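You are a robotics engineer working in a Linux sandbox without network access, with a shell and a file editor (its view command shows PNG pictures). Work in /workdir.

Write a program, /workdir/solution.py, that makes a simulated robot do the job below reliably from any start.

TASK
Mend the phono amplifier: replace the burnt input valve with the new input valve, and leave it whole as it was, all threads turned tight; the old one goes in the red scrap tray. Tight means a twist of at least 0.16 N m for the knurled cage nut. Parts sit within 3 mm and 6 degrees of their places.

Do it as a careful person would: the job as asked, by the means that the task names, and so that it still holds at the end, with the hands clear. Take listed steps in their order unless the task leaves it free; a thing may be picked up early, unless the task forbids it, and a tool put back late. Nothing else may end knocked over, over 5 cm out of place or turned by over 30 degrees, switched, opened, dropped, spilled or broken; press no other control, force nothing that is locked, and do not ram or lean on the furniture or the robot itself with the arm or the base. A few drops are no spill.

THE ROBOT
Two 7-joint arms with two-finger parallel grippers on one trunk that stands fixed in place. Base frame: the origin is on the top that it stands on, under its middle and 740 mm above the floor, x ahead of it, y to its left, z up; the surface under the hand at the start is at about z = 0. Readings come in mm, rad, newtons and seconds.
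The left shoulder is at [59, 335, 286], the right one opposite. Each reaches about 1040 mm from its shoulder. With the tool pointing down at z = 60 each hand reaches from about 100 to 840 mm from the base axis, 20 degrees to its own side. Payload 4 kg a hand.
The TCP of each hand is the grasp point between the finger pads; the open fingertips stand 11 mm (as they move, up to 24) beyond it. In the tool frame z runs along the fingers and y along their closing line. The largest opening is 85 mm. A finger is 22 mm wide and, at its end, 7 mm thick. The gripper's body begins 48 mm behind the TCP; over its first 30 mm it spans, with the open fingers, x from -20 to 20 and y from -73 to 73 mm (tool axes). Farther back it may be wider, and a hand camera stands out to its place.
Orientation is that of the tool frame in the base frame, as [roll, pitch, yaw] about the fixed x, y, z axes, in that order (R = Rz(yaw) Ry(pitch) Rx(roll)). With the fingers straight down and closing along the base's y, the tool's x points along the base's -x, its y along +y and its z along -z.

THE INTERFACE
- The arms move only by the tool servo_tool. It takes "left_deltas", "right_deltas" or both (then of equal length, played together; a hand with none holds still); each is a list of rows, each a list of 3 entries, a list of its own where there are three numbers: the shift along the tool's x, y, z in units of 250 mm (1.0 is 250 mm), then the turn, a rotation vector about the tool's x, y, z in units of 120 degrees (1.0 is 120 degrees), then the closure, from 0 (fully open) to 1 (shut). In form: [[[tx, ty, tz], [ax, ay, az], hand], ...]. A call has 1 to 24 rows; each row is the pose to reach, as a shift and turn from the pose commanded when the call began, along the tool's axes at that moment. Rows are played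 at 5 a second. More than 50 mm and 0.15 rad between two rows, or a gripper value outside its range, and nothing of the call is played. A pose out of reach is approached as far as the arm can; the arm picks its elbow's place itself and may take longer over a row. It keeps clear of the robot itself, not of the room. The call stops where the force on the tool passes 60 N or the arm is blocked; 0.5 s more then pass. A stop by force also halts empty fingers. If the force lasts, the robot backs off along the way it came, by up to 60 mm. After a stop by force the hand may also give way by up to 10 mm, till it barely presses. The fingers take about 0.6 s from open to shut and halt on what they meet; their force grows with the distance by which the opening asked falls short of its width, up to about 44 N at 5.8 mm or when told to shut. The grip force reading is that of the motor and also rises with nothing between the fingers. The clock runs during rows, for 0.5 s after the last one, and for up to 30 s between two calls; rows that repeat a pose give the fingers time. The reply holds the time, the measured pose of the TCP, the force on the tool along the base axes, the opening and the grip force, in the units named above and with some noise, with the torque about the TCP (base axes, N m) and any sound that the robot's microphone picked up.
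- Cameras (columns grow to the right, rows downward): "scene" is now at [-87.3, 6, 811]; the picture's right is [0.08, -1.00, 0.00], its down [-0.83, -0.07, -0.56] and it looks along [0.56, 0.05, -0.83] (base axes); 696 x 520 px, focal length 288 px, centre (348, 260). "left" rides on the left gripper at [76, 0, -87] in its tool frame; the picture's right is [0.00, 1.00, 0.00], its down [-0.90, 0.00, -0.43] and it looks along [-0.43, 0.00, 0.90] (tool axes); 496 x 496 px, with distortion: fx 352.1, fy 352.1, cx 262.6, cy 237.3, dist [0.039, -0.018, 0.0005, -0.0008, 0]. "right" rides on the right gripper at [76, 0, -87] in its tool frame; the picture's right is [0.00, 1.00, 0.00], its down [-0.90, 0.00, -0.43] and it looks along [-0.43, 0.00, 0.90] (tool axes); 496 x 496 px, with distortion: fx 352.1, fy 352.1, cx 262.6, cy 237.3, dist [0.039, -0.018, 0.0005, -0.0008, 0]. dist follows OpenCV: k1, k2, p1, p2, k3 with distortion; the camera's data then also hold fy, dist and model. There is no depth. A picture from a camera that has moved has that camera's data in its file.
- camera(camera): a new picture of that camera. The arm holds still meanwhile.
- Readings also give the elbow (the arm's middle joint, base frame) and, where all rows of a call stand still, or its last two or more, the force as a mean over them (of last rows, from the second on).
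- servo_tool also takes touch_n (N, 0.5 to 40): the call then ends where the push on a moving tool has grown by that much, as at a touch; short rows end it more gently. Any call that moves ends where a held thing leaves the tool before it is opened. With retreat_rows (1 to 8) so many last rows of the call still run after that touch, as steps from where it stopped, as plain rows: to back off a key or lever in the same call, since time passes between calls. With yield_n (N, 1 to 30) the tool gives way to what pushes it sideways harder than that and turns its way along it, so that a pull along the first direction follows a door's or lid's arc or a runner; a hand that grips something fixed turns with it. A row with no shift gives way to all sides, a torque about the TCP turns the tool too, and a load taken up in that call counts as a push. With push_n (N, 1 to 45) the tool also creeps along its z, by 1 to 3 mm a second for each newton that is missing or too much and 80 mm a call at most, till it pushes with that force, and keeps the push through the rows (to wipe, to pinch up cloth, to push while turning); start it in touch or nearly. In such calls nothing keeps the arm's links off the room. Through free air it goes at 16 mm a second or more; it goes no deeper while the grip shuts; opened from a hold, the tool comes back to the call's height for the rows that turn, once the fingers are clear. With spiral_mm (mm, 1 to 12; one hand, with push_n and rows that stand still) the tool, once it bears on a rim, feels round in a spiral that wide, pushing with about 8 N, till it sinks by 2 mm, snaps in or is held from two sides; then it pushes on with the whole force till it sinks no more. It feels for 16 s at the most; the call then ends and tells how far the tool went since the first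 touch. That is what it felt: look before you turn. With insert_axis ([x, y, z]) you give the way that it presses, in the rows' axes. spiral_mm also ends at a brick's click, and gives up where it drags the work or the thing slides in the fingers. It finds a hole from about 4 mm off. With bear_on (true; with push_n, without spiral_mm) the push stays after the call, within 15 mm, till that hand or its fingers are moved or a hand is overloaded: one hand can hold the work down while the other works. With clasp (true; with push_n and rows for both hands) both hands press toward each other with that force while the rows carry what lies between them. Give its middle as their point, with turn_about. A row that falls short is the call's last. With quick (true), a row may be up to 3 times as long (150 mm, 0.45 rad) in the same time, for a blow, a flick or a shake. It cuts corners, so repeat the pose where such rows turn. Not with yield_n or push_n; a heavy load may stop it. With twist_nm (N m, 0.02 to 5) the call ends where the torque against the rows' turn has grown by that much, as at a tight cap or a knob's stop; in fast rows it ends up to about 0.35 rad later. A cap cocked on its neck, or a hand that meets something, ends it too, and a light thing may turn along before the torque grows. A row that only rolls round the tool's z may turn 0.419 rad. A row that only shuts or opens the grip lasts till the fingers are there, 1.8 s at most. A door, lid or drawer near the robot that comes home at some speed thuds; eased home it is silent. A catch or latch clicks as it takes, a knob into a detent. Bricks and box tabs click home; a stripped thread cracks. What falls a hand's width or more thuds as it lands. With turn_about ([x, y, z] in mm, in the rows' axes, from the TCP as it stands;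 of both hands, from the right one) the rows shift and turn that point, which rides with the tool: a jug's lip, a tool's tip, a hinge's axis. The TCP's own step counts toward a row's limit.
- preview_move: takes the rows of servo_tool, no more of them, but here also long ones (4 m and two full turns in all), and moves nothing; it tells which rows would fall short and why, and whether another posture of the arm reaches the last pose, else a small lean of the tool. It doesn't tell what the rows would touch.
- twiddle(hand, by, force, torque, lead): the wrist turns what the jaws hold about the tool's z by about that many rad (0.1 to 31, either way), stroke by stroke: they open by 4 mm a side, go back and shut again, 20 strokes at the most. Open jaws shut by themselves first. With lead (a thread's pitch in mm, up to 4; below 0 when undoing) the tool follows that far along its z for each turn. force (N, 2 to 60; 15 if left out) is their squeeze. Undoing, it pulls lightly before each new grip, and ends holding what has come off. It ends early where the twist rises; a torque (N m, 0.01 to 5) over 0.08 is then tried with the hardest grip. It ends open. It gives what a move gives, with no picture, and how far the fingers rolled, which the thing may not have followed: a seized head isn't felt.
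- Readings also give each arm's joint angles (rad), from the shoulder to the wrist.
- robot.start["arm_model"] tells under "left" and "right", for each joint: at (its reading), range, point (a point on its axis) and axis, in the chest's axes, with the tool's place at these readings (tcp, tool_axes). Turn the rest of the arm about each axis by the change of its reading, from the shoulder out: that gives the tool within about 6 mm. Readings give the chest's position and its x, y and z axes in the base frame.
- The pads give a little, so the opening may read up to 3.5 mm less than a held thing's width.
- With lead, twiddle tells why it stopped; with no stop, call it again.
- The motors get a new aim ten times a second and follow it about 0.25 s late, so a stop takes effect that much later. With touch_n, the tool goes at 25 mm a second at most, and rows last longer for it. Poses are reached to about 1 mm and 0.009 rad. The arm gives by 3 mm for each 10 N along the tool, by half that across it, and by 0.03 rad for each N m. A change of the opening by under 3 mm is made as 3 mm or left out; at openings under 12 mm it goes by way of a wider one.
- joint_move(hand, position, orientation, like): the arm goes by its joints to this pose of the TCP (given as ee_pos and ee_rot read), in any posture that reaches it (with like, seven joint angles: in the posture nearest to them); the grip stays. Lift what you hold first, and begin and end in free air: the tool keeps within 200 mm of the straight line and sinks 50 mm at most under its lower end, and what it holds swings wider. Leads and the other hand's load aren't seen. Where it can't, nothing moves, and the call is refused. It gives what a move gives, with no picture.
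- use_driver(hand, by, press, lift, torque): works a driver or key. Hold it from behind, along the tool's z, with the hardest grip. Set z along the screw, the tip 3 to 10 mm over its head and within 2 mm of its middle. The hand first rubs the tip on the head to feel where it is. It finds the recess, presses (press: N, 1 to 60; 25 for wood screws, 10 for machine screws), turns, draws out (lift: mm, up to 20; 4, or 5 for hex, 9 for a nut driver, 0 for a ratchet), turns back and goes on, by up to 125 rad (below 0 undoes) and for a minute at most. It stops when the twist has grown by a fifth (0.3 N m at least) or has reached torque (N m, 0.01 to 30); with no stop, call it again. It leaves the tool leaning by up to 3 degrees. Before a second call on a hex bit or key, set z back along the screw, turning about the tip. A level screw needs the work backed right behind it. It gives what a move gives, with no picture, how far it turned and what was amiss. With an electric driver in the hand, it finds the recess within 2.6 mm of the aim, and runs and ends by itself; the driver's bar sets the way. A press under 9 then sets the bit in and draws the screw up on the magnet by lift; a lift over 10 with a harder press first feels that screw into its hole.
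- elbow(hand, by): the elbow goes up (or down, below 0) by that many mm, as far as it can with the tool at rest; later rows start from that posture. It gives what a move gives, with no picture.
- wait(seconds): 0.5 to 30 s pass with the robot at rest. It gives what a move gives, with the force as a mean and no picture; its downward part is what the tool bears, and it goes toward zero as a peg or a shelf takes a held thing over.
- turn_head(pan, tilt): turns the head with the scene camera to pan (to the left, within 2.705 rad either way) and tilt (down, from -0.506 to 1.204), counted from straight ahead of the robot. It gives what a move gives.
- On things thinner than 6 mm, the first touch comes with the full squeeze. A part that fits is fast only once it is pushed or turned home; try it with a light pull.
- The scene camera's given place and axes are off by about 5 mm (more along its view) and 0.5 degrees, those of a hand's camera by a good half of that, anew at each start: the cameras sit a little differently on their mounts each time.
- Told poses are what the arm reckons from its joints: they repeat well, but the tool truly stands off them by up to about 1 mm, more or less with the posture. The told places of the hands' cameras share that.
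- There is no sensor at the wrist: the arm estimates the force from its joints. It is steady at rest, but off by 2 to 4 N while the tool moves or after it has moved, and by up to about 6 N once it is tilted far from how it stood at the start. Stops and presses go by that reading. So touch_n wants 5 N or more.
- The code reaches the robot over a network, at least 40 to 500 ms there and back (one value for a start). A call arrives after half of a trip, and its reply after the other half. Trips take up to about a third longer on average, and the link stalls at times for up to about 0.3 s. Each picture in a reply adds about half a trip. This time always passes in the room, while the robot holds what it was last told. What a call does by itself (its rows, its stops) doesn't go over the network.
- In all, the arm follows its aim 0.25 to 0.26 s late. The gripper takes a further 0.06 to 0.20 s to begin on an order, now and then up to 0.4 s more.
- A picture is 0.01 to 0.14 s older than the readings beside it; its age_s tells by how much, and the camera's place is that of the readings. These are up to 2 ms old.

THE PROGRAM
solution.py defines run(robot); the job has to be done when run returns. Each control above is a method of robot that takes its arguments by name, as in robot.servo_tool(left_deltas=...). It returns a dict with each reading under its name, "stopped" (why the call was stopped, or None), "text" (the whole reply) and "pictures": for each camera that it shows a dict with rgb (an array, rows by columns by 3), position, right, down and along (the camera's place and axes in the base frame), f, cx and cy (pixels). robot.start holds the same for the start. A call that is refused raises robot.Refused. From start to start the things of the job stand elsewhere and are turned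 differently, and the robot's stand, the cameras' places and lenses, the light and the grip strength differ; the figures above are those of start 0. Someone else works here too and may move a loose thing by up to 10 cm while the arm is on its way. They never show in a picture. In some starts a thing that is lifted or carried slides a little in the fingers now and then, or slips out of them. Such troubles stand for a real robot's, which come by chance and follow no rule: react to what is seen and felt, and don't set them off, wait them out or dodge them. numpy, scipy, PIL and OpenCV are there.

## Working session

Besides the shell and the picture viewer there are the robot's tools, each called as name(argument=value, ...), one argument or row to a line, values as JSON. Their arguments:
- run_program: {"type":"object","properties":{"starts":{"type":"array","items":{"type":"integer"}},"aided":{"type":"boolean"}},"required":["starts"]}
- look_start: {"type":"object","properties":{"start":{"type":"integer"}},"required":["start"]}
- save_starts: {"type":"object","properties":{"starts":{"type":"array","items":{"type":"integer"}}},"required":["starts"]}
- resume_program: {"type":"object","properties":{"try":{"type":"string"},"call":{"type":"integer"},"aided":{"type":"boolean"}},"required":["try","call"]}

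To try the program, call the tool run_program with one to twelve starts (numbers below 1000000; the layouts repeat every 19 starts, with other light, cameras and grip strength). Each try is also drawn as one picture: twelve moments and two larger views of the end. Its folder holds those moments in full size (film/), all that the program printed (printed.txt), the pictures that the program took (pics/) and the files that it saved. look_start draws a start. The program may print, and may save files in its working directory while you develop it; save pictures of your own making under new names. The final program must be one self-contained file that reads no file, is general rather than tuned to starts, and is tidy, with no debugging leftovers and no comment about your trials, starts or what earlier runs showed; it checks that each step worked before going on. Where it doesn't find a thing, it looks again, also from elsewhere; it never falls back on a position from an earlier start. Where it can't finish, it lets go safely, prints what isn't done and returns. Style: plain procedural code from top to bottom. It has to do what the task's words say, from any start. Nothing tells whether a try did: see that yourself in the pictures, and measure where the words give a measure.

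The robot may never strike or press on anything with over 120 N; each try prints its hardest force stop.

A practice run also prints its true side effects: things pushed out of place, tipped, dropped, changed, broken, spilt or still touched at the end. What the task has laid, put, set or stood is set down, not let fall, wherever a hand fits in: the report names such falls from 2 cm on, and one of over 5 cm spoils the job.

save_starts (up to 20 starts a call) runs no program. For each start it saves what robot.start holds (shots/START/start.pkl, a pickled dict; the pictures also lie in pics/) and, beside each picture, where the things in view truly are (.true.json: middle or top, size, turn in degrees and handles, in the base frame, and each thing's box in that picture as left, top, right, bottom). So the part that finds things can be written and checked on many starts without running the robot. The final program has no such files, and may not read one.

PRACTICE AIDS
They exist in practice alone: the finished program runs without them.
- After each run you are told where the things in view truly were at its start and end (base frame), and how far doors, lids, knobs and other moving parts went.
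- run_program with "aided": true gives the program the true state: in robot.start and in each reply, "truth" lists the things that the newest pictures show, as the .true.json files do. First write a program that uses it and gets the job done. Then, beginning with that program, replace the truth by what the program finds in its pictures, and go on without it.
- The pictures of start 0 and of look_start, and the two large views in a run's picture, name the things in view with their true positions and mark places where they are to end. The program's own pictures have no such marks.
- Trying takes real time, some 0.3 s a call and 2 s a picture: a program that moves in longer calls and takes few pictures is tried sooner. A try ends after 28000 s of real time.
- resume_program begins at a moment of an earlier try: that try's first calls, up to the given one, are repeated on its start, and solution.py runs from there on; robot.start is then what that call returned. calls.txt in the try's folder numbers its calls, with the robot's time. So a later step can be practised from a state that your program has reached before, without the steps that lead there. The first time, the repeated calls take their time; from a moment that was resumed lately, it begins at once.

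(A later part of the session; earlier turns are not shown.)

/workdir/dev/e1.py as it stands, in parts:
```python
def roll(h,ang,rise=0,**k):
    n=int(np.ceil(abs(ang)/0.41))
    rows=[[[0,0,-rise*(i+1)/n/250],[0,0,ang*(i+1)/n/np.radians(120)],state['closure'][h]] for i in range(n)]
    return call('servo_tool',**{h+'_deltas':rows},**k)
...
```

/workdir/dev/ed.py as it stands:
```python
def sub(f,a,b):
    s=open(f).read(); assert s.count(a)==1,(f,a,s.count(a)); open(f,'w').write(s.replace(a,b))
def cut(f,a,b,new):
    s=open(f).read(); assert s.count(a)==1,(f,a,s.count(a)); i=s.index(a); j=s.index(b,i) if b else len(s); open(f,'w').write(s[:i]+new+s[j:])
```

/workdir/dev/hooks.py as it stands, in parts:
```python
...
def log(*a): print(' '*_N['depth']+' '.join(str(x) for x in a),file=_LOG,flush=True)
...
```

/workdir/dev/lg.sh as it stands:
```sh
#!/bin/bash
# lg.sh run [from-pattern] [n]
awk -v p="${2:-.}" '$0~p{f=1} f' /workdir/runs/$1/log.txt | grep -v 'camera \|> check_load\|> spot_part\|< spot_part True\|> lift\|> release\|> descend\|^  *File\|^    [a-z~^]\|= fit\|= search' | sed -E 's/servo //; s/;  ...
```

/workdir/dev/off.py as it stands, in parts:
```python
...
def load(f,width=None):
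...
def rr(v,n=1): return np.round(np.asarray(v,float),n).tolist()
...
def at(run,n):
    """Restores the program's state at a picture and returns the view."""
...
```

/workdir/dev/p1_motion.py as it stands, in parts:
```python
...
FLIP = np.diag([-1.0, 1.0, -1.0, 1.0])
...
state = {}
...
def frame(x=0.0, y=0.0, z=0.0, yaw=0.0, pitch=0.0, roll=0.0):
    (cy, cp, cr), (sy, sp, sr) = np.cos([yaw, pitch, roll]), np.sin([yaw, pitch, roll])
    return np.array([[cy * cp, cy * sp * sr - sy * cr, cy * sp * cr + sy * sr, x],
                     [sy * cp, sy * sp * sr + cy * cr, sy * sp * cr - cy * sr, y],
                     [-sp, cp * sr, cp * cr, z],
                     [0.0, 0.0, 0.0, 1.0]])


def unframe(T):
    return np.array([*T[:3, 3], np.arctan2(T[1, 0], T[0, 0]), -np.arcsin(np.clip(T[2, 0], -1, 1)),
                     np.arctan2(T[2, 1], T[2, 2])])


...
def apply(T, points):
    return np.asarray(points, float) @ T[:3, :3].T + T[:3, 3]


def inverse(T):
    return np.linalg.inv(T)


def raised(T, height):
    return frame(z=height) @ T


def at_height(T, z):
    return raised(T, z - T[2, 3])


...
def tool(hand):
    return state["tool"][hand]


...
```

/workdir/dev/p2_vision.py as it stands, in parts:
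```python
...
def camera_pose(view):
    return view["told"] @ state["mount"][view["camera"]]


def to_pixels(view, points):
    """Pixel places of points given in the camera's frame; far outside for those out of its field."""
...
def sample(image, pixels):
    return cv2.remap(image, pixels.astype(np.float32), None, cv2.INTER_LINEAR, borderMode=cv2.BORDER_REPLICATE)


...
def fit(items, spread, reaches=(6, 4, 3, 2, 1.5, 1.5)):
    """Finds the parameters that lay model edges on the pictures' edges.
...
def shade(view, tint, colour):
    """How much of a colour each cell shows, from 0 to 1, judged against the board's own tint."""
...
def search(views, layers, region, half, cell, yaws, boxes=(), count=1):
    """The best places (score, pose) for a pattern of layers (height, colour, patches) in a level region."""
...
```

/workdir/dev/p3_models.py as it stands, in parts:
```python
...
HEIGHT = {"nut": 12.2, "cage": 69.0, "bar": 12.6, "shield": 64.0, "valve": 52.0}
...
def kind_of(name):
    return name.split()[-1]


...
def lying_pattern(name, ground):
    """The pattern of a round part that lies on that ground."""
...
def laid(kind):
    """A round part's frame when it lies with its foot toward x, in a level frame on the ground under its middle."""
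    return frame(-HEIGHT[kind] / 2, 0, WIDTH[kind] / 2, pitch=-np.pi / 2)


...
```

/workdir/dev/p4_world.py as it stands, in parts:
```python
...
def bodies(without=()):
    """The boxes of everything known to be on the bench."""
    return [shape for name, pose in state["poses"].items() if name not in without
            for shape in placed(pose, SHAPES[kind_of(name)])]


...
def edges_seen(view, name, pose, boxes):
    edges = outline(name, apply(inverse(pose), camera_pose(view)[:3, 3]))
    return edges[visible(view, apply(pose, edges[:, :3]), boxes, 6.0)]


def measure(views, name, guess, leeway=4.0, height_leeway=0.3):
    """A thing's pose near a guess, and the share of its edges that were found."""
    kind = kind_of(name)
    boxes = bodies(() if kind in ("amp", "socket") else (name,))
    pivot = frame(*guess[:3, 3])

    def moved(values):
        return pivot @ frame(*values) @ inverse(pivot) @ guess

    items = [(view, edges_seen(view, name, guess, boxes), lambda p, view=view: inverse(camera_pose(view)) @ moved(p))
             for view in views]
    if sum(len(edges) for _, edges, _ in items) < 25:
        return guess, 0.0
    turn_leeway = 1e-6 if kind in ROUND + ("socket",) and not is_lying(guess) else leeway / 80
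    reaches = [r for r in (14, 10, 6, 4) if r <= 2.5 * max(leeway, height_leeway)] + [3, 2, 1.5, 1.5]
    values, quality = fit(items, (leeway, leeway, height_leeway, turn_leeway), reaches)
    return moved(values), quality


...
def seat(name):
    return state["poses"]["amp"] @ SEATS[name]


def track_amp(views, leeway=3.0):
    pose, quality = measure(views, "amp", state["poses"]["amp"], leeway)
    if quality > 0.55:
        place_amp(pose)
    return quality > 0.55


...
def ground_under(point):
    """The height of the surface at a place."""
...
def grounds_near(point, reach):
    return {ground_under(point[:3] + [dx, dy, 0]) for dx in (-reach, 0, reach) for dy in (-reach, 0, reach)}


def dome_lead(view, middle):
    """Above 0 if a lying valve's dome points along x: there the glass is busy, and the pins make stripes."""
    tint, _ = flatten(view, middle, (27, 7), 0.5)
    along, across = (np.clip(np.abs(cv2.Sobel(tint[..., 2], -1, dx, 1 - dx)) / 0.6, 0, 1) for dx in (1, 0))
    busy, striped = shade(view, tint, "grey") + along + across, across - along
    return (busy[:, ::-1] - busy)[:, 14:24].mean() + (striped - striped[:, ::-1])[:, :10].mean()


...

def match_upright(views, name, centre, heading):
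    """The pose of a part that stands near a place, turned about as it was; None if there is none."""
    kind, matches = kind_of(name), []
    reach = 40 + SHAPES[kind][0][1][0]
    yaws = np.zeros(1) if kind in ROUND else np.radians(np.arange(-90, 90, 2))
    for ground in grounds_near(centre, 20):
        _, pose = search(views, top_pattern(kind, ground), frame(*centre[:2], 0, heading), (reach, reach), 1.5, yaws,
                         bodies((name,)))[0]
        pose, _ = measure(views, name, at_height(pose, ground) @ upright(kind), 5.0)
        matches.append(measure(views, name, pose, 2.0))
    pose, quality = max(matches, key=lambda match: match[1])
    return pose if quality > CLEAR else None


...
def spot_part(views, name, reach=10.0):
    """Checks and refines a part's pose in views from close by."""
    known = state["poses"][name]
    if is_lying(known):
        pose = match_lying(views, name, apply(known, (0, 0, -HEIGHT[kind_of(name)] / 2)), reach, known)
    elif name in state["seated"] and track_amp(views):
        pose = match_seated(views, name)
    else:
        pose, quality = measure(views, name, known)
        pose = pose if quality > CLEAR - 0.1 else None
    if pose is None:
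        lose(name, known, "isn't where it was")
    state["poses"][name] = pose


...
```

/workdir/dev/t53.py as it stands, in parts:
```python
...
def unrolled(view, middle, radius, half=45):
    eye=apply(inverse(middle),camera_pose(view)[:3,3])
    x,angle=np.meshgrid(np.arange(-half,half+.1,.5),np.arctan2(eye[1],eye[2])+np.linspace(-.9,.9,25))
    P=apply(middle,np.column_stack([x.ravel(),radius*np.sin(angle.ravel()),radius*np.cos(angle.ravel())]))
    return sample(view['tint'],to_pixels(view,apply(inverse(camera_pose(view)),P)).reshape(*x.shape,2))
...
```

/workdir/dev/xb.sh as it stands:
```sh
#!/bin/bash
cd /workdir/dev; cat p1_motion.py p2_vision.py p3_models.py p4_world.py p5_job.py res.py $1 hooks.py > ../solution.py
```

```bash
cd /workdir/dev; cat > /tmp/e.py <<'E'
from ed import *
cut('p4_world.py','def dome_lead(','def match_upright(','''def unrolled(view, middle, radius):
    """The picture's tint redrawn on the near side of a cylinder round the x axis of middle, in columns of 0.5 mm."""
    eye = apply(inverse(middle), camera_pose(view)[:3, 3])
    x, angle = np.meshgrid(np.arange(-90, 91) / 2, np.arctan2(eye[1], eye[2]) + np.linspace(-0.9, 0.9, 25))
    points = np.column_stack([x.ravel(), radius * np.sin(angle.ravel()), radius * np.cos(angle.ravel())])
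    pixels = to_pixels(view, apply(inverse(camera_pose(view)) @ middle, points))
    return sample(view["tint"], pixels.reshape(*x.shape, 2))


def align_valve(views, middle):
    """Centres a frame on a lying valve by its two pale discs, x toward its pins; None if it is no such valve."""
    light = np.vstack([unrolled(view, middle, 9.15)[..., 2] for view in views])
    ridges = np.clip(light - (np.roll(light, 3, 1) + np.roll(light, -3, 1)) / 2, -0.15, 0.15).mean(axis=0)
    pairs = ridges[47:87] + ridges[94:134]
    middle, lead = middle @ frame((pairs.argmax() - 19.5) / 2), 0.0
    for view in views:
        # The dome's end is grey and full of cross lines, while the pins make stripes along the axis.
        tint = unrolled(view, middle, 6.0)
        along, across = (np.clip(np.abs(cv2.Sobel(tint[..., 2], -1, dx, 1 - dx)) / 0.6, 0, 1) for dx in (1, 0))
        for weight, cue, near, far in ((1.7, along, 10, 18), (0.9, shade(view, tint, "grey"), 13, 20),
                                       (1.4, along - across, 22, 30)):
            lead += weight * (cue - cue[:, ::-1])[:, 90 - 2 * far:90 - 2 * near].mean() / len(views)
    if pairs.max() < 0.05 or abs(lead) < 0.25:
        return None
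    return middle @ frame(yaw=np.pi * (lead < 0)) @ frame(-0.8)


def match_lying(views, name, centre, reach):
    """The pose of a round part that lies near a place; None if there is none."""
    kind, boxes, matches = kind_of(name), bodies((name,)), []
    for ground in grounds_near(centre, reach):
        layers = lying_pattern(name, ground)
        _, rough = search(views, layers, frame(*centre[:2]), (reach + 38, reach + 38), 1.0,
                          np.radians(np.arange(0, 360, 5)), boxes)[0]
        score, middle = search(views, layers, rough, (44, 24), 0.5, np.radians(np.arange(-6, 7, 1.5)), boxes)[0]
        if name == "new valve":
            middle = align_valve(views, at_height(middle, layers[0][0]))
        if score > 0.55 and middle is not None and ground_under(middle[:3, 3]) == ground:
            matches.append((score, at_height(middle, ground) @ laid(kind)))
    return max(matches, key=lambda match: match[0], default=(0, None))[1]


''')
sub('p4_world.py','reach, known)\n    elif','reach)\n    elif')
E
PYTHONPATH=. python /tmp/e.py; cat > t56.py <<'E'
exec(open('/workdir/dev/off.py').read())
E=pickle.load(open('/tmp/lying2.pkl','rb')); R=[]
for r,n,c,h,eye,k in E:
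    v=at(r,n); p=match_lying([v],'new valve',c+[3,-2,0],10)
    if p is None: print('none',k,r,n); continue
    rel=unframe(inverse(frame(*c,h))@p@inverse(laid('valve')))
    R.append(rel)
    if abs(rel[3])>.15 or abs(rel[0])>3: print(k,r,n,rr(rel,2))
R=np.array(R); print(len(R),rr(R.mean(0),2),rr(R.std(0),2))
E
time python t56.py; cat t41.py; W=190 ./lg.sh 022_start44 "refit new valve" 45
```

```text
285 [0.04, -0.19, -10.0, -0.01, 0.0, 0.0] [0.84, 0.92, 0.0, 0.05, 0.0, 0.0]
from off import *
NAMES={'first nut':'knurled cage nut','second nut':'knurled cage nut','cage':'valve cage','bar':'valve retainer bar','shield':'valve shield','burnt valve':'burnt input valve','new valve':'new input valve'}
for run in sorted(glob.glob('../runs/01[3-8]_*')+glob.glob('../runs/02[2]_*')):
    last=None; out=[]; n_h=0
    for f in sorted(glob.glob(run+'/st*.pkl')):
        d=pickle.load(open(f,'rb')); h=d.get('held')
        if not h or not d['truth']: last=None; continue
        T=d['tool'][d['hand']]; P=T@inverse(h['grip'])
        c=[t for t in d['truth'] if t['name']==NAMES[h['name']] and 'centre' in t]
        if not c: continue
        t=min(c,key=lambda t:np.linalg.norm(t['centre']-T[:3,3])); p=apply(inverse(T),t['centre'])
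        tilt=t.get('tilt',0)-np.degrees(np.arccos(np.clip(P[2,2],-1,1)))
        if last is None or last[0]!=h['name']:
            k=kind_of(h['name']); q=apply(inverse(h['grip']),(0,0,-HEIGHT[k]/2)); last=(h['name'],q,0); n_h+=1
        if np.linalg.norm(p-last[1])>2.6 or abs(tilt)>3: out.append('%s %s d%s t%.0f'%(f[-8:-4],h['name'][:7],rr(p-last[1],0),tilt))
        last=(h['name'],p,tilt)
    print(run[8:],n_h,' | '.join(out[:4]))
> refit new valve
 > stand_up new valve
 = choose_grip new valve (right,[0,0,-3][0,0,0]^) 
 > pick new valve (right,[0,0,-3][0,0,0]^)
  > grasp new valve right [0,0,-3][0,0,0]^
   #312 t657 r 2  [573.8,168.2,185.1][-135.7,5.9,0] F [-0.1,1.1,-1.5] Tz -0.06 w 36.4 g 0.0 q [0,0,0] el28 
   #313 t659 joint r 0  [518.4,66.1,195.9][-115.5,4.3,1.5] F [0.5,1.2,-2.4] Tz -0.17 w 36.4 g 0.0 q [0,0,0.4] el48 
   #314 t662 joint r 0  [447.6,-61.4,195.7][-90.2,2.3,2.3] F [1.8,1.5,-1.2] Tz -0.07 w 36.4 g 0.1 q [0,0,1] el64 
   #315 t664 joint r 0  [378,-189.2,195][-64.8,0.3,1.3] F [0.2,3.3,0.2] Tz -0.12 w 36.4 g 0.1 q [-0.1,0,1.6] el77 
   #316 t666 joint r 0  [321.5,-291.4,195.8][-44.8,-0.3,0.1] F [0.1,2,-1.4] Tz -0.2 w 36.4 g 0.0 q [0,0,2.2] el86 
   #317 t668 r 3  [320.8,-289.3,115.1][-44.2,0.1,-0.4] F [0.7,1.3,0.3] Tz -0.12 w 36.4 g 0.0 q [0,0,2.2] el76 
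    = measure new valve ([322.5,-291.7,63.3][-44.5,0,0],0.71) 
   #319 t670 r 4 {'touch_n': 9} [322.2,-292.4,60.7][-44.2,0.1,0.3] F [0.2,0.4,0.4] Tz -0.15 w 36.4 g 0.1 q [0,0,2.2] el66 
    = measure new valve ([322.6,-291.9,63.3][-44.5,0,0],0.73) 
   #321 t672 r 1  [322.6,-292.5,60.5][-44.7,0.1,0.3] F [-0.4,0.6,0.4] Tz -0.01 w 20.5 g 44.9 q [0,0,2.2] el66 
  < grasp [0.2,0,-2.8][0,0,0]^
  #322 t674 r 6  [322.5,-292.4,85.7][-44.7,0.1,0.4] F [-0.3,1.4,-2] Tz -0.06 w 20.5 g 44.6 q [0,0,2.2] el71 
 #324 t675 r 4  [322.5,-292.3,220.1][-44.7,0.1,0.3] F [0.7,1.1,-2.2] Tz -0.07 w 20.5 g 45.1 q [0,0,2.2] el88 
 #325 t679 joint r 0  [373.8,-202.3,219.9][-86.3,0,-0.1] F [0,0.5,-1.6] Tz -0.15 w 20.5 g 44.7 q [0,0,1.3] el80 
 #326 t682 joint r 0  [432.3,-97.3,219.9][-134.8,-0.5,0.3] F [0.3,0.1,-0.4] Tz -0.15 w 20.5 g 45.7 q [0,0,0.2] el67 
 #327 t684 r 2  [431.8,-98.1,160.3][-134.7,-0.4,-0.2] F [-0.2,1.4,-0.8] Tz -0.11 w 20.5 g 44.5 q [0,0,0.2] el63 
   in hand [0,0.1,1.6][0,0.5,-0.2] q0.73 n1
 = measure amp ([467.9,-62.2,0.2][45.2,0,0],0.95) 
 = measure socket ([467.6,-62.2,0][45.2,0,0],0.96) 
  #329 t687 r 9 {'touch_n': 6} [431.9,-97,118.6][-134.9,-0.5,0.5] F [0.1,0.9,1.1] Tz -0.07 w 20.5 g 44.9 q [0,0,0.2] el59 
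 < descend -0.76
   in hand [-1.1,0.1,2.9][0,4.2,-0.2] q0.62 n19
 = measure amp ([467.8,-62,0.1][45.2,0,0],0.94) 
  #331 t689 r 10 {'touch_n': 6} [431.2,-98.1,110.4][-135.2,-4.2,0] F [0.7,1.4,1.3] Tz -0.03 w 20.5 g 44.6 q [0,0,0.2] el56 ["stop 8 touch"]
 < descend 6.19
 > plug_in new valve [431.6,-98.3,104.2][-134.9,-4.2,0.2]^
  #332 t692 r 12 {'touch_n': 20.0} [431.9,-97.4,110][-135.2,-4.1,0] F [0.8,1.1,0.9] Tz -0.07 w 20.5 g 44.9 q [0,0,0.2] el56 ["stop 10 touch"]
  #333 t695 r 15 {'touch_n': 32.0} [435.1,-94.2,108.2][-135.1,-3.5,0] F [-0.7,3.1,29.4] Tz -0.07 w 20.5 g 44.2 q [0,0,0.2] el56 
  #334 t696 r 2  [434.9,-94.3,108.2][-135.2,-3.2,0] F [3.4,4.6,12] Tz -0.09 w 20.5 g 45.0 q [0,0,0.2] el56 
   #335 t697 r 6 {'touch_n': 6} [434.2,-95,108.4][-134.7,-3,-0.1] F [0.5,0.8,-0.6] Tz -0.07 w 20.5 g 44.5 q [0,0,0.2] el56 ["stop 3 touch"]
  < descend 4.08
  #336 t700 r 11 {'touch_n': 20.0} [436.8,-92.5,105.1][-134.6,-2.4,0] F [1.4,2.7,15.9] Tz -0.18 w 20.5 g 45.1 q [0,0,0.2] el56 
  #337 t703 r 11 {'touch_n': 19.1} [437.4,-91.8,107][-134.7,-2.5,0] F [-0.1,1.9,3.8] Tz -0.16 w 20.5 g 44.8 q [0,0,0.2] el56 ["stop 10 touch"]
  #338 t704 r 2  [437.1,-92.3,113.5][-134.7,-2.6,0] F [0.6,2.4,-1.9] Tz -0.11 w 20.5 g 45.1 q [0,0,0.2] el57 
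   #339 t706 r 9 {'touch_n': 6} [432.7,-97.1,108.5][-134.7,-4.1,0.4] F [1.6,1.9,0.3] Tz 0.05 w 20.5 g 44.8 q [0,0,0.2] el56 ["stop 9 touch"]
  < descend 4.40
  #340 t709 r 11 {'touch_n': 20.0} [433.1,-96.7,108.3][-134.7,-4,0.4] F [0.9,1.9,-0.2] Tz -0.06 w 20.5 g 44.9 q [0,0,0.2] el56 ["stop 11 touch"]
  #341 t712 r 14 {'touch_n': 32.0} [434.7,-94.6,107.4][-134.7,-3.8,0.5] F [-2.5,1.3,27.3] Tz -0.11 w 20.5 g 44.8 q [0,0,0.2] el56 
  #342 t713 r 2  [435,-94.7,107.3][-134.7,-3.6,0.3] F [1.1,4.1,9.8] Tz -0.07 w 20.5 g 44.6 q [0,0,0.2] el56 
   #343 t714 r 5 {'touch_n': 6} [434.7,-95.2,107.6][-135,-3.4,0.4] F [0.1,1.8,-1.2] Tz -0.01 w 20.5 g 44.8 q [0,0,0.2] el56 ["stop 3 touch"]
real	1m18.504s
user	1m18.644s
sys	0m0.224s
```

```bash
cd /workdir/dev; cat > t57.py <<'E'
from off import *
NAMES={'first nut':'knurled cage nut','second nut':'knurled cage nut','cage':'valve cage','bar':'valve retainer bar','shield':'valve shield','burnt valve':'burnt input valve','new valve':'new input valve'}
L=[]
for run in sorted(glob.glob('../runs/018_*')+glob.glob('../runs/022_*')):
    for f in sorted(glob.glob(run+'/st*.pkl')):
        d=pickle.load(open(f,'rb')); h=d.get('held')
        if not h or not d['truth'] or d['camera']!=d['hand'] or d['width'][d['hand']]<5: continue
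        T=d['tool'][d['hand']]
        c=[t for t in d['truth'] if t['name']==NAMES[h['name']] and 'centre' in t]
        if not c: continue
        t=min(c,key=lambda t:np.linalg.norm(t['centre']-T[:3,3]))
        L.append((os.path.basename(run),int(f[-8:-4]),h['name'],t))
pickle.dump(L,open('/tmp/held.pkl','wb')); print(len(L))
E
python t57.py; cat > t58.py <<'E'
from off import *
L=pickle.load(open('/tmp/held.pkl','rb')); rows=[]
for r,n,name,t in L:
    if name!='new valve' : continue
    v=at(r,n); held=state['held']; hand=state['hand']; pads=frame(z=15)
    if held['grip'][2,2]>-.9 or t['tilt']>10: continue
    to_camera=inverse(camera_pose(v))@tool(hand)@pads; o=[]
    for spread,reaches in (((2,.3,2,1e-6,.04,.004),(8,6,4,3,2,1.5,1.5)),((1,.3,1,1e-6,.002,.002),(4,3,2,1.5,1.5))):
        g=frame(*held['grip'][:3,3])@FLIP@frame(yaw=0); g=held['grip']
        part=inverse(pads)@inverse(g)
        val,q=fit([(v,edges_seen({**v,'load':[]},name,tool(hand)@pads@part,[]),lambda p:to_camera@frame(*p)@part)],spread,reaches)
        P=pads@frame(*val)@part
        o+=[q,*(apply(P,(0,0,-26))-apply(inverse(tool(hand)),t['centre']))[[0,2]],np.degrees(np.arcsin(P[0,2]))]
    print(r[4:],n,'z%.0f'%tool(hand)[2,3],'tilt',t['tilt'],'prior %.1f'%np.degrees(np.arcsin(inverse(held['grip'])[0,2])),rr(o[:4],2),rr(o[4:],2))
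E
python t58.py | head -70
```

```text
548
start21 183 z86 tilt 1 prior -0.0 [0.77, 0.06, 0.51, -0.32] [0.78, 0.25, 0.17, -0.01]
start21 185 z160 tilt 1 prior -0.3 [0.63, 1.47, 0.08, -0.4] [0.64, 1.43, 0.09, -0.33]
start21 187 z119 tilt 1 prior -0.4 [0.52, 3.34, -1.47, -3.2] [0.58, 1.47, -0.38, -0.4]
start21 191 z111 tilt 3 prior -3.2 [0.59, 3.34, -1.46, -3.04] [0.57, 3.33, -1.38, -3.2]
start21 193 z151 tilt 3 prior -3.2 [0.65, 1.35, -1.06, -0.07] [0.5, 2.81, -1.6, -3.2]
start21 195 z305 tilt 6 prior -0.1 [0.65, 0.44, -1.03, -0.47] [0.66, 0.59, -1.36, -0.09]
start21 197 z303 tilt 0 prior -0.1 [0.66, -1.24, 0.14, -0.54] [0.69, -0.97, -0.42, -0.08]
start21 199 z304 tilt 0 prior -0.1 [0.87, 0.47, -0.24, -0.11] [0.84, 0.52, -0.33, -0.07]
start21 201 z304 tilt 6 prior -0.1 [0.83, -0.07, -0.0, -0.01] [0.83, -0.02, -0.06, -0.06]
start21 203 z160 tilt 0 prior -0.1 [0.69, 1.47, -0.58, 0.73] [0.66, 0.98, 0.13, -0.07]
start21 205 z118 tilt 1 prior 0.7 [0.55, 2.72, -0.97, -2.07] [0.61, 1.56, -0.58, 0.73]
start21 209 z111 tilt 2 prior -2.1 [0.56, 3.12, -1.72, -2.9] [0.56, 2.64, -1.45, -2.08]
start21 211 z150 tilt 2 prior -2.1 [0.69, 1.37, -0.49, 0.38] [0.54, 2.43, -0.86, -2.07]
start21 213 z305 tilt 5 prior 0.4 [0.5, 1.84, -3.52, 0.59] [0.49, 1.49, -2.82, 0.39]
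start21 215 z304 tilt 0 prior 0.4 [0.65, 0.53, -0.13, 0.19] [0.58, 1.58, -2.19, 0.4]
start21 217 z303 tilt 1 prior 0.4 [0.81, 0.69, -0.47, 0.29] [0.76, 1.18, -1.21, 0.4]
start21 219 z304 tilt 6 prior 0.4 [0.87, 0.62, -0.58, 0.61] [0.86, 0.97, -1.03, 0.41]
start21 222 z159 tilt 0 prior 0.4 [0.62, -0.22, -1.74, 1.34] [0.52, 0.57, -3.98, 0.4]
start21 224 z121 tilt 1 prior 1.3 [0.64, -1.11, -1.48, 0.76] [0.6, -0.66, -2.21, 1.34]
start22 193 z86 tilt 0 prior -0.0 [0.81, -0.77, -0.47, -0.26] [0.82, -0.71, -0.6, -0.02]
start22 195 z159 tilt 0 prior -0.3 [0.83, -0.76, 0.48, -0.24] [0.83, -0.77, 0.49, -0.25]
start22 197 z119 tilt 0 prior -0.2 [0.69, -0.59, -0.22, -0.36] [0.69, -0.61, -0.24, -0.25]
start24 180 z85 tilt 1 prior -0.0 [0.78, -0.99, 0.05, -0.73] [0.77, -0.67, -0.5, -0.02]
start24 183 z159 tilt 0 prior -0.7 [0.76, -0.67, -0.01, -0.53] [0.74, -0.84, 0.28, -0.72]
start24 185 z118 tilt 0 prior -0.5 [0.69, 0.13, -0.64, -0.7] [0.67, 0.08, -0.64, -0.54]
start27 203 z85 tilt 1 prior -0.0 [0.81, 0.46, 0.63, 0.17] [0.82, 0.49, 0.65, 0.01]
start27 205 z159 tilt 1 prior 0.2 [0.77, -0.32, 0.23, 0.05] [0.76, -0.33, 0.19, 0.16]
start27 207 z117 tilt 0 prior 0.0 [0.59, 1.1, -0.52, -1.48] [0.65, -0.35, 0.44, 0.03]
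start34 184 z86 tilt 1 prior 0.0 [0.8, -0.56, -0.83, 0.15] [0.77, -0.7, -0.62, 0.01]
start34 186 z158 tilt 1 prior 0.2 [0.76, -0.44, -0.66, -0.2] [0.77, -0.27, -0.93, 0.14]
start34 188 z118 tilt 1 prior -0.2 [0.75, -1.53, 0.34, -0.22] [0.75, -1.48, 0.27, -0.2]
start38 441 z85 tilt 1 prior 0.0 [0.82, -0.29, 0.41, 0.02] [0.81, -0.36, 0.5, 0.0]
start38 446 z159 tilt 0 prior 0.0 [0.76, -0.83, 0.58, -0.39] [0.74, -0.65, 0.27, 0.0]
start38 448 z118 tilt 0 prior -0.4 [0.71, -1.4, 0.47, -0.39] [0.73, -1.43, 0.51, -0.39]
start43 282 z86 tilt 1 prior -0.0 [0.81, -0.98, 0.67, 0.11] [0.81, -0.9, 0.6, 0.01]
start43 288 z160 tilt 1 prior 0.1 [0.78, -0.15, 0.24, 0.25] [0.78, -0.29, 0.46, 0.11]
start43 290 z118 tilt 0 prior 0.3 [0.69, 0.32, -0.6, 0.13] [0.7, 0.16, -0.47, 0.25]
start44 323 z86 tilt 0 prior -0.0 [0.8, -0.68, 0.34, -0.49] [0.78, -0.45, -0.1, -0.02]
start44 328 z161 tilt 1 prior -0.5 [0.73, 0.13, 0.84, -0.52] [0.73, 0.18, 0.77, -0.49]
start44 330 z119 tilt 1 prior -0.5 [0.58, 3.09, -0.92, -4.16] [0.7, 0.46, 0.23, -0.52]
start47 351 z86 tilt 1 prior 0.0 [0.71, -0.68, 0.42, 0.04] [0.71, -0.54, 0.24, 0.01]
start47 356 z159 tilt 1 prior 0.0 [0.67, -0.65, 0.0, -0.05] [0.67, -0.59, -0.11, 0.04]
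start47 358 z118 tilt 1 prior -0.1 [0.6, 0.08, -0.13, -0.22] [0.59, 0.04, -0.14, -0.06]
start53 293 z85 tilt 0 prior 0.0 [0.79, 0.77, -0.33, -0.29] [0.78, 0.88, -0.52, -0.02]
start53 297 z158 tilt 0 prior -0.3 [0.67, -0.07, 0.78, -0.51] [0.66, 0.03, 0.59, -0.3]
start53 299 z119 tilt 0 prior -0.5 [0.55, 2.0, -0.45, -2.22] [0.66, 0.39, 0.62, -0.51]
start54 280 z85 tilt 1 prior -0.0 [0.93, 0.79, 0.26, -0.01] [0.93, 0.85, 0.18, 0.0]
start54 285 z160 tilt 0 prior -0.0 [0.82, 0.21, 0.77, -0.2] [0.82, 0.28, 0.63, -0.02]
start54 287 z118 tilt 1 prior -0.2 [0.73, 0.6, -0.0, -0.46] [0.73, 0.58, -0.06, -0.21]
```

```bash
cd /workdir/dev; grep -h "commanded pose" ../runs/022_start44/log.txt | sed 's/.*\[\(.stopped\)/\1/' | cut -c1-260 | sort | uniq -c | sort -rn | head -5; for r in 39 46 48; do grep -n "match_seated burnt" -B6 ../runs/022_start$r/log.txt | grep "camera\|match_seated" | head -6; done; grep -n "camera" -A1 ../runs/022_start39/log.txt | grep -B1 "spot_part (view) burnt" | head
```

```text
      7 "stopped in row 10 (right hand): the force on the tool changed by as much as was asked; the commanded pose now lies on the row's line, as far along as the tool got"]
      4 "stopped in row 11 (right hand): the force on the tool changed by as much as was asked; the commanded pose now lies on the row's line, as far along as the tool got"]
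      2 "stopped in row 9 (right hand): the force on the tool changed by as much as was asked; the commanded pose now lies on the row's line, as far along as the tool got"]
      2 "stopped in row 3 (right hand): the force on the tool changed by as much as was asked; the commanded pose now lies on the row's line, as far along as the tool got"]
      1 "stopped in row 9 (left hand): the force on the tool changed by as much as was asked; the commanded pose now lies on the row's line, as far along as the tool got"]
635:    = match_seated burnt valve None 
678: = match_seated burnt valve None 
756: = match_seated burnt valve None 
845: = match_seated burnt valve None 
936: = match_seated burnt valve None 
1041: = match_seated burnt valve None 
656:    = match_seated burnt valve [294.8, -190.6, 107.6][68.0, -0.0, 0.0] 
668:    = match_seated burnt valve None 
712: = match_seated burnt valve [295.3, -189.9, 107.4][68.0, -0.0, 0.0] 
730:    = match_seated burnt valve [295.0, -190.9, 108.3][68.1, -0.0, 0.0] 
742:    = match_seated burnt valve None 
786: = match_seated burnt valve [295.3, -190.5, 108.6][68.0, -0.0, 0.0] 
670:    = match_seated burnt valve [477.2, -26.0, 107.2][156.9, -0.0, 0.0] 
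682:    = match_seated burnt valve None 
724: = match_seated burnt valve [477.1, -26.2, 107.7][157.0, -0.0, 0.0] 
742:    = match_seated burnt valve [477.3, -26.1, 107.0][157.0, -0.0, 0.0] 
754:    = match_seated burnt valve None 
796: = match_seated burnt valve [477.0, -26.1, 107.7][157.0, -0.0, 0.0] 
625:   #249 camera left
626-   > spot_part (view) burnt valve
--
1514:   #641 camera left
1515-   > spot_part (view) burnt valve
```

```bash
cd /workdir/dev; cat > /tmp/e.py <<'E'
from ed import *
sub('p4_world.py','def measure(views, name, guess, leeway=4.0, height_leeway=0.3):','def measure(views, name, guess, leeway=4.0, height_leeway=0.3, lean_leeway=1e-6):')
sub('p4_world.py','    pivot = frame(*guess[:3, 3])\n','    pivot = frame(*apply(guess, (0, 0, -HEIGHT[kind] if kind == "valve" else 0)))\n')
sub('p4_world.py','(leeway, leeway, height_leeway, turn_leeway), reaches)','(leeway, leeway, height_leeway, turn_leeway, lean_leeway, lean_leeway), reaches)')
E
PYTHONPATH=. python /tmp/e.py; cat > t59.py <<'E'
from off import *
import re
for run in sorted(glob.glob('../runs/022_*')):
    r=os.path.basename(run); txt=open(run+'/log.txt').read(); k=0
    for m in re.finditer(r'#(\d+) camera \w+\n *> spot_part \(view\) (burnt valve|new valve|shield)',txt):
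        n=int(m[1]); name=m[2]; v=at(r,n)
        if name not in state['seated'] or name=='shield': continue
        k+=1
        if k>3: break
        t=[t for t in v['truth'] if t['name']==name.replace(' ',' input ') and 'centre' in t]
        track_amp([v]); o=[]
        for lee,lean in ((.6,1e-6),(2,1e-6),(.6,.04)):
            p,q=max((measure([v],name,raised(seat(name),h),lee,2.0,lean) for h in (0,3,6)),key=lambda m:m[1]-.02*abs(m[0]-seat(name))[2,3])
            o.append('q%.2f %s'%(q,rr((p-seat(name))[:3,3])))
        print(r[9:],n,name[:5],'z%.0f'%tool(state['hand'])[2,3],t and t[0]['tilt'],*o,sep=' | ')
E
python t59.py
```

```text
38 | 412 | burnt | z159 | 0 | q0.95 [0.4, 0.7, 0.5] | q0.95 [0.4, 0.7, 0.6] | q0.96 [0.7, 1.1, 1.1]
38 | 414 | burnt | z104 | 0 | q0.77 [0.3, 0.6, 0.0] | q0.76 [0.5, 0.8, 0.4] | q0.80 [0.8, 1.1, 0.7]
38 | 453 | new v | z151 | 1 | q0.76 [-0.0, 0.2, -0.3] | q0.75 [0.1, 0.4, 0.2] | q0.74 [0.1, 0.5, 0.2]
39 | 249 | burnt | z158 | 5 | q0.33 [0.6, -0.2, 0.4] | q0.36 [0.8, -0.2, -0.1] | q0.95 [2.5, -3.5, 2.7]
39 | 641 | burnt | z158 | 5 | q0.31 [0.6, -0.2, 0.1] | q0.36 [0.9, -0.4, -0.2] | q0.90 [2.6, -3.3, 2.2]
43 | 252 | burnt | z159 | 0 | q0.92 [-0.3, 0.1, 1.0] | q0.92 [-0.6, -0.1, 1.5] | q0.93 [-0.9, -0.3, 2.0]
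43 | 254 | burnt | z106 | 0 | q0.70 [-0.3, 0.1, 0.5] | q0.75 [-0.5, 0.0, 0.7] | q0.81 [-1.0, -0.4, 1.5]
43 | 295 | new v | z149 | 0 | q0.72 [-0.3, -0.1, 1.6] | q0.70 [-0.1, 0.2, 1.0] | q0.70 [0.1, 0.3, 0.7]
44 | 292 | burnt | z160 | 0 | q0.95 [0.3, 0.3, 0.5] | q0.92 [0.6, 0.5, 1.2] | q0.94 [1.1, 0.7, 1.7]
44 | 294 | burnt | z104 | 0 | q0.75 [0.4, 0.4, 0.0] | q0.78 [0.6, 0.5, 0.4] | q0.81 [1.2, 0.9, 1.0]
46 | 249 | burnt | z159 | 3 | q0.68 [1.2, -1.2, 0.6] | q0.78 [1.0, -2.1, 2.5] | q0.90 [1.2, -3.0, 3.1]
46 | 251 | burnt | z104 | 3 | q0.38 [0.2, -0.3, -0.8] | q0.32 [0.5, -0.8, -0.1] | q0.33 [0.9, -0.8, -0.2]
46 | 278 | burnt | z159 | 3 | q0.67 [0.9, -1.5, 1.3] | q0.77 [0.8, -2.3, 2.7] | q0.90 [1.1, -3.0, 2.8]
47 | 321 | burnt | z160 | 0 | q0.91 [-0.2, -0.3, 0.6] | q0.94 [-0.3, -0.6, 1.3] | q0.93 [-0.4, -1.0, 1.7]
47 | 323 | burnt | z104 | 0 | q0.86 [-0.1, -0.2, 0.3] | q0.84 [-0.3, -0.5, 0.7] | q0.86 [-0.4, -0.9, 1.0]
47 | 364 | new v | z158 | 0 | q0.73 [-0.1, -0.0, 0.8] | q0.77 [-0.4, -0.8, 2.4] | q0.76 [-0.3, -0.7, 2.2]
48 | 263 | burnt | z159 | 3 | q0.67 [0.0, -1.7, 0.2] | q0.76 [1.0, -2.4, 2.3] | q0.89 [1.2, -3.0, 2.3]
48 | 265 | burnt | z104 | 3 | q0.36 [-0.3, -0.7, 0.1] | q0.35 [-0.4, -0.8, 0.0] | q0.43 [0.1, -1.2, 0.6]
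48 | 290 | burnt | z159 | 3 | q0.67 [0.0, -1.8, 0.0] | q0.76 [0.9, -2.4, 1.9] | q0.92 [1.0, -3.0, 1.8]
53 | 264 | burnt | z159 | 0 | q0.90 [0.7, 0.0, 0.9] | q0.87 [0.9, 0.0, 1.2] | q0.92 [1.6, 0.0, 2.0]
53 | 266 | burnt | z105 | 0 | q0.69 [0.7, 0.1, -0.1] | q0.75 [1.1, 0.1, 0.4] | q0.78 [1.8, 0.0, 1.1]
53 | 304 | new v | z159 | 1 | q0.65 [0.1, 0.1, 1.9] | q0.66 [0.1, 0.1, 2.0] | q0.64 [-1.4, -0.2, -0.1]
54 | 250 | burnt | z160 | 0 | q0.94 [-0.3, -0.3, 0.9] | q0.94 [-0.5, -0.5, 1.6] | q0.95 [-0.8, -0.9, 2.2]
54 | 252 | burnt | z104 | 0 | q0.76 [-0.2, -0.3, 0.4] | q0.80 [-0.5, -0.6, 0.8] | q0.84 [-0.8, -1.0, 1.2]
54 | 292 | new v | z151 | 0 | q0.73 [-0.3, 0.0, 0.7] | q0.71 [-0.5, -0.1, 1.1] | q0.72 [-0.3, 0.0, 0.7]
```

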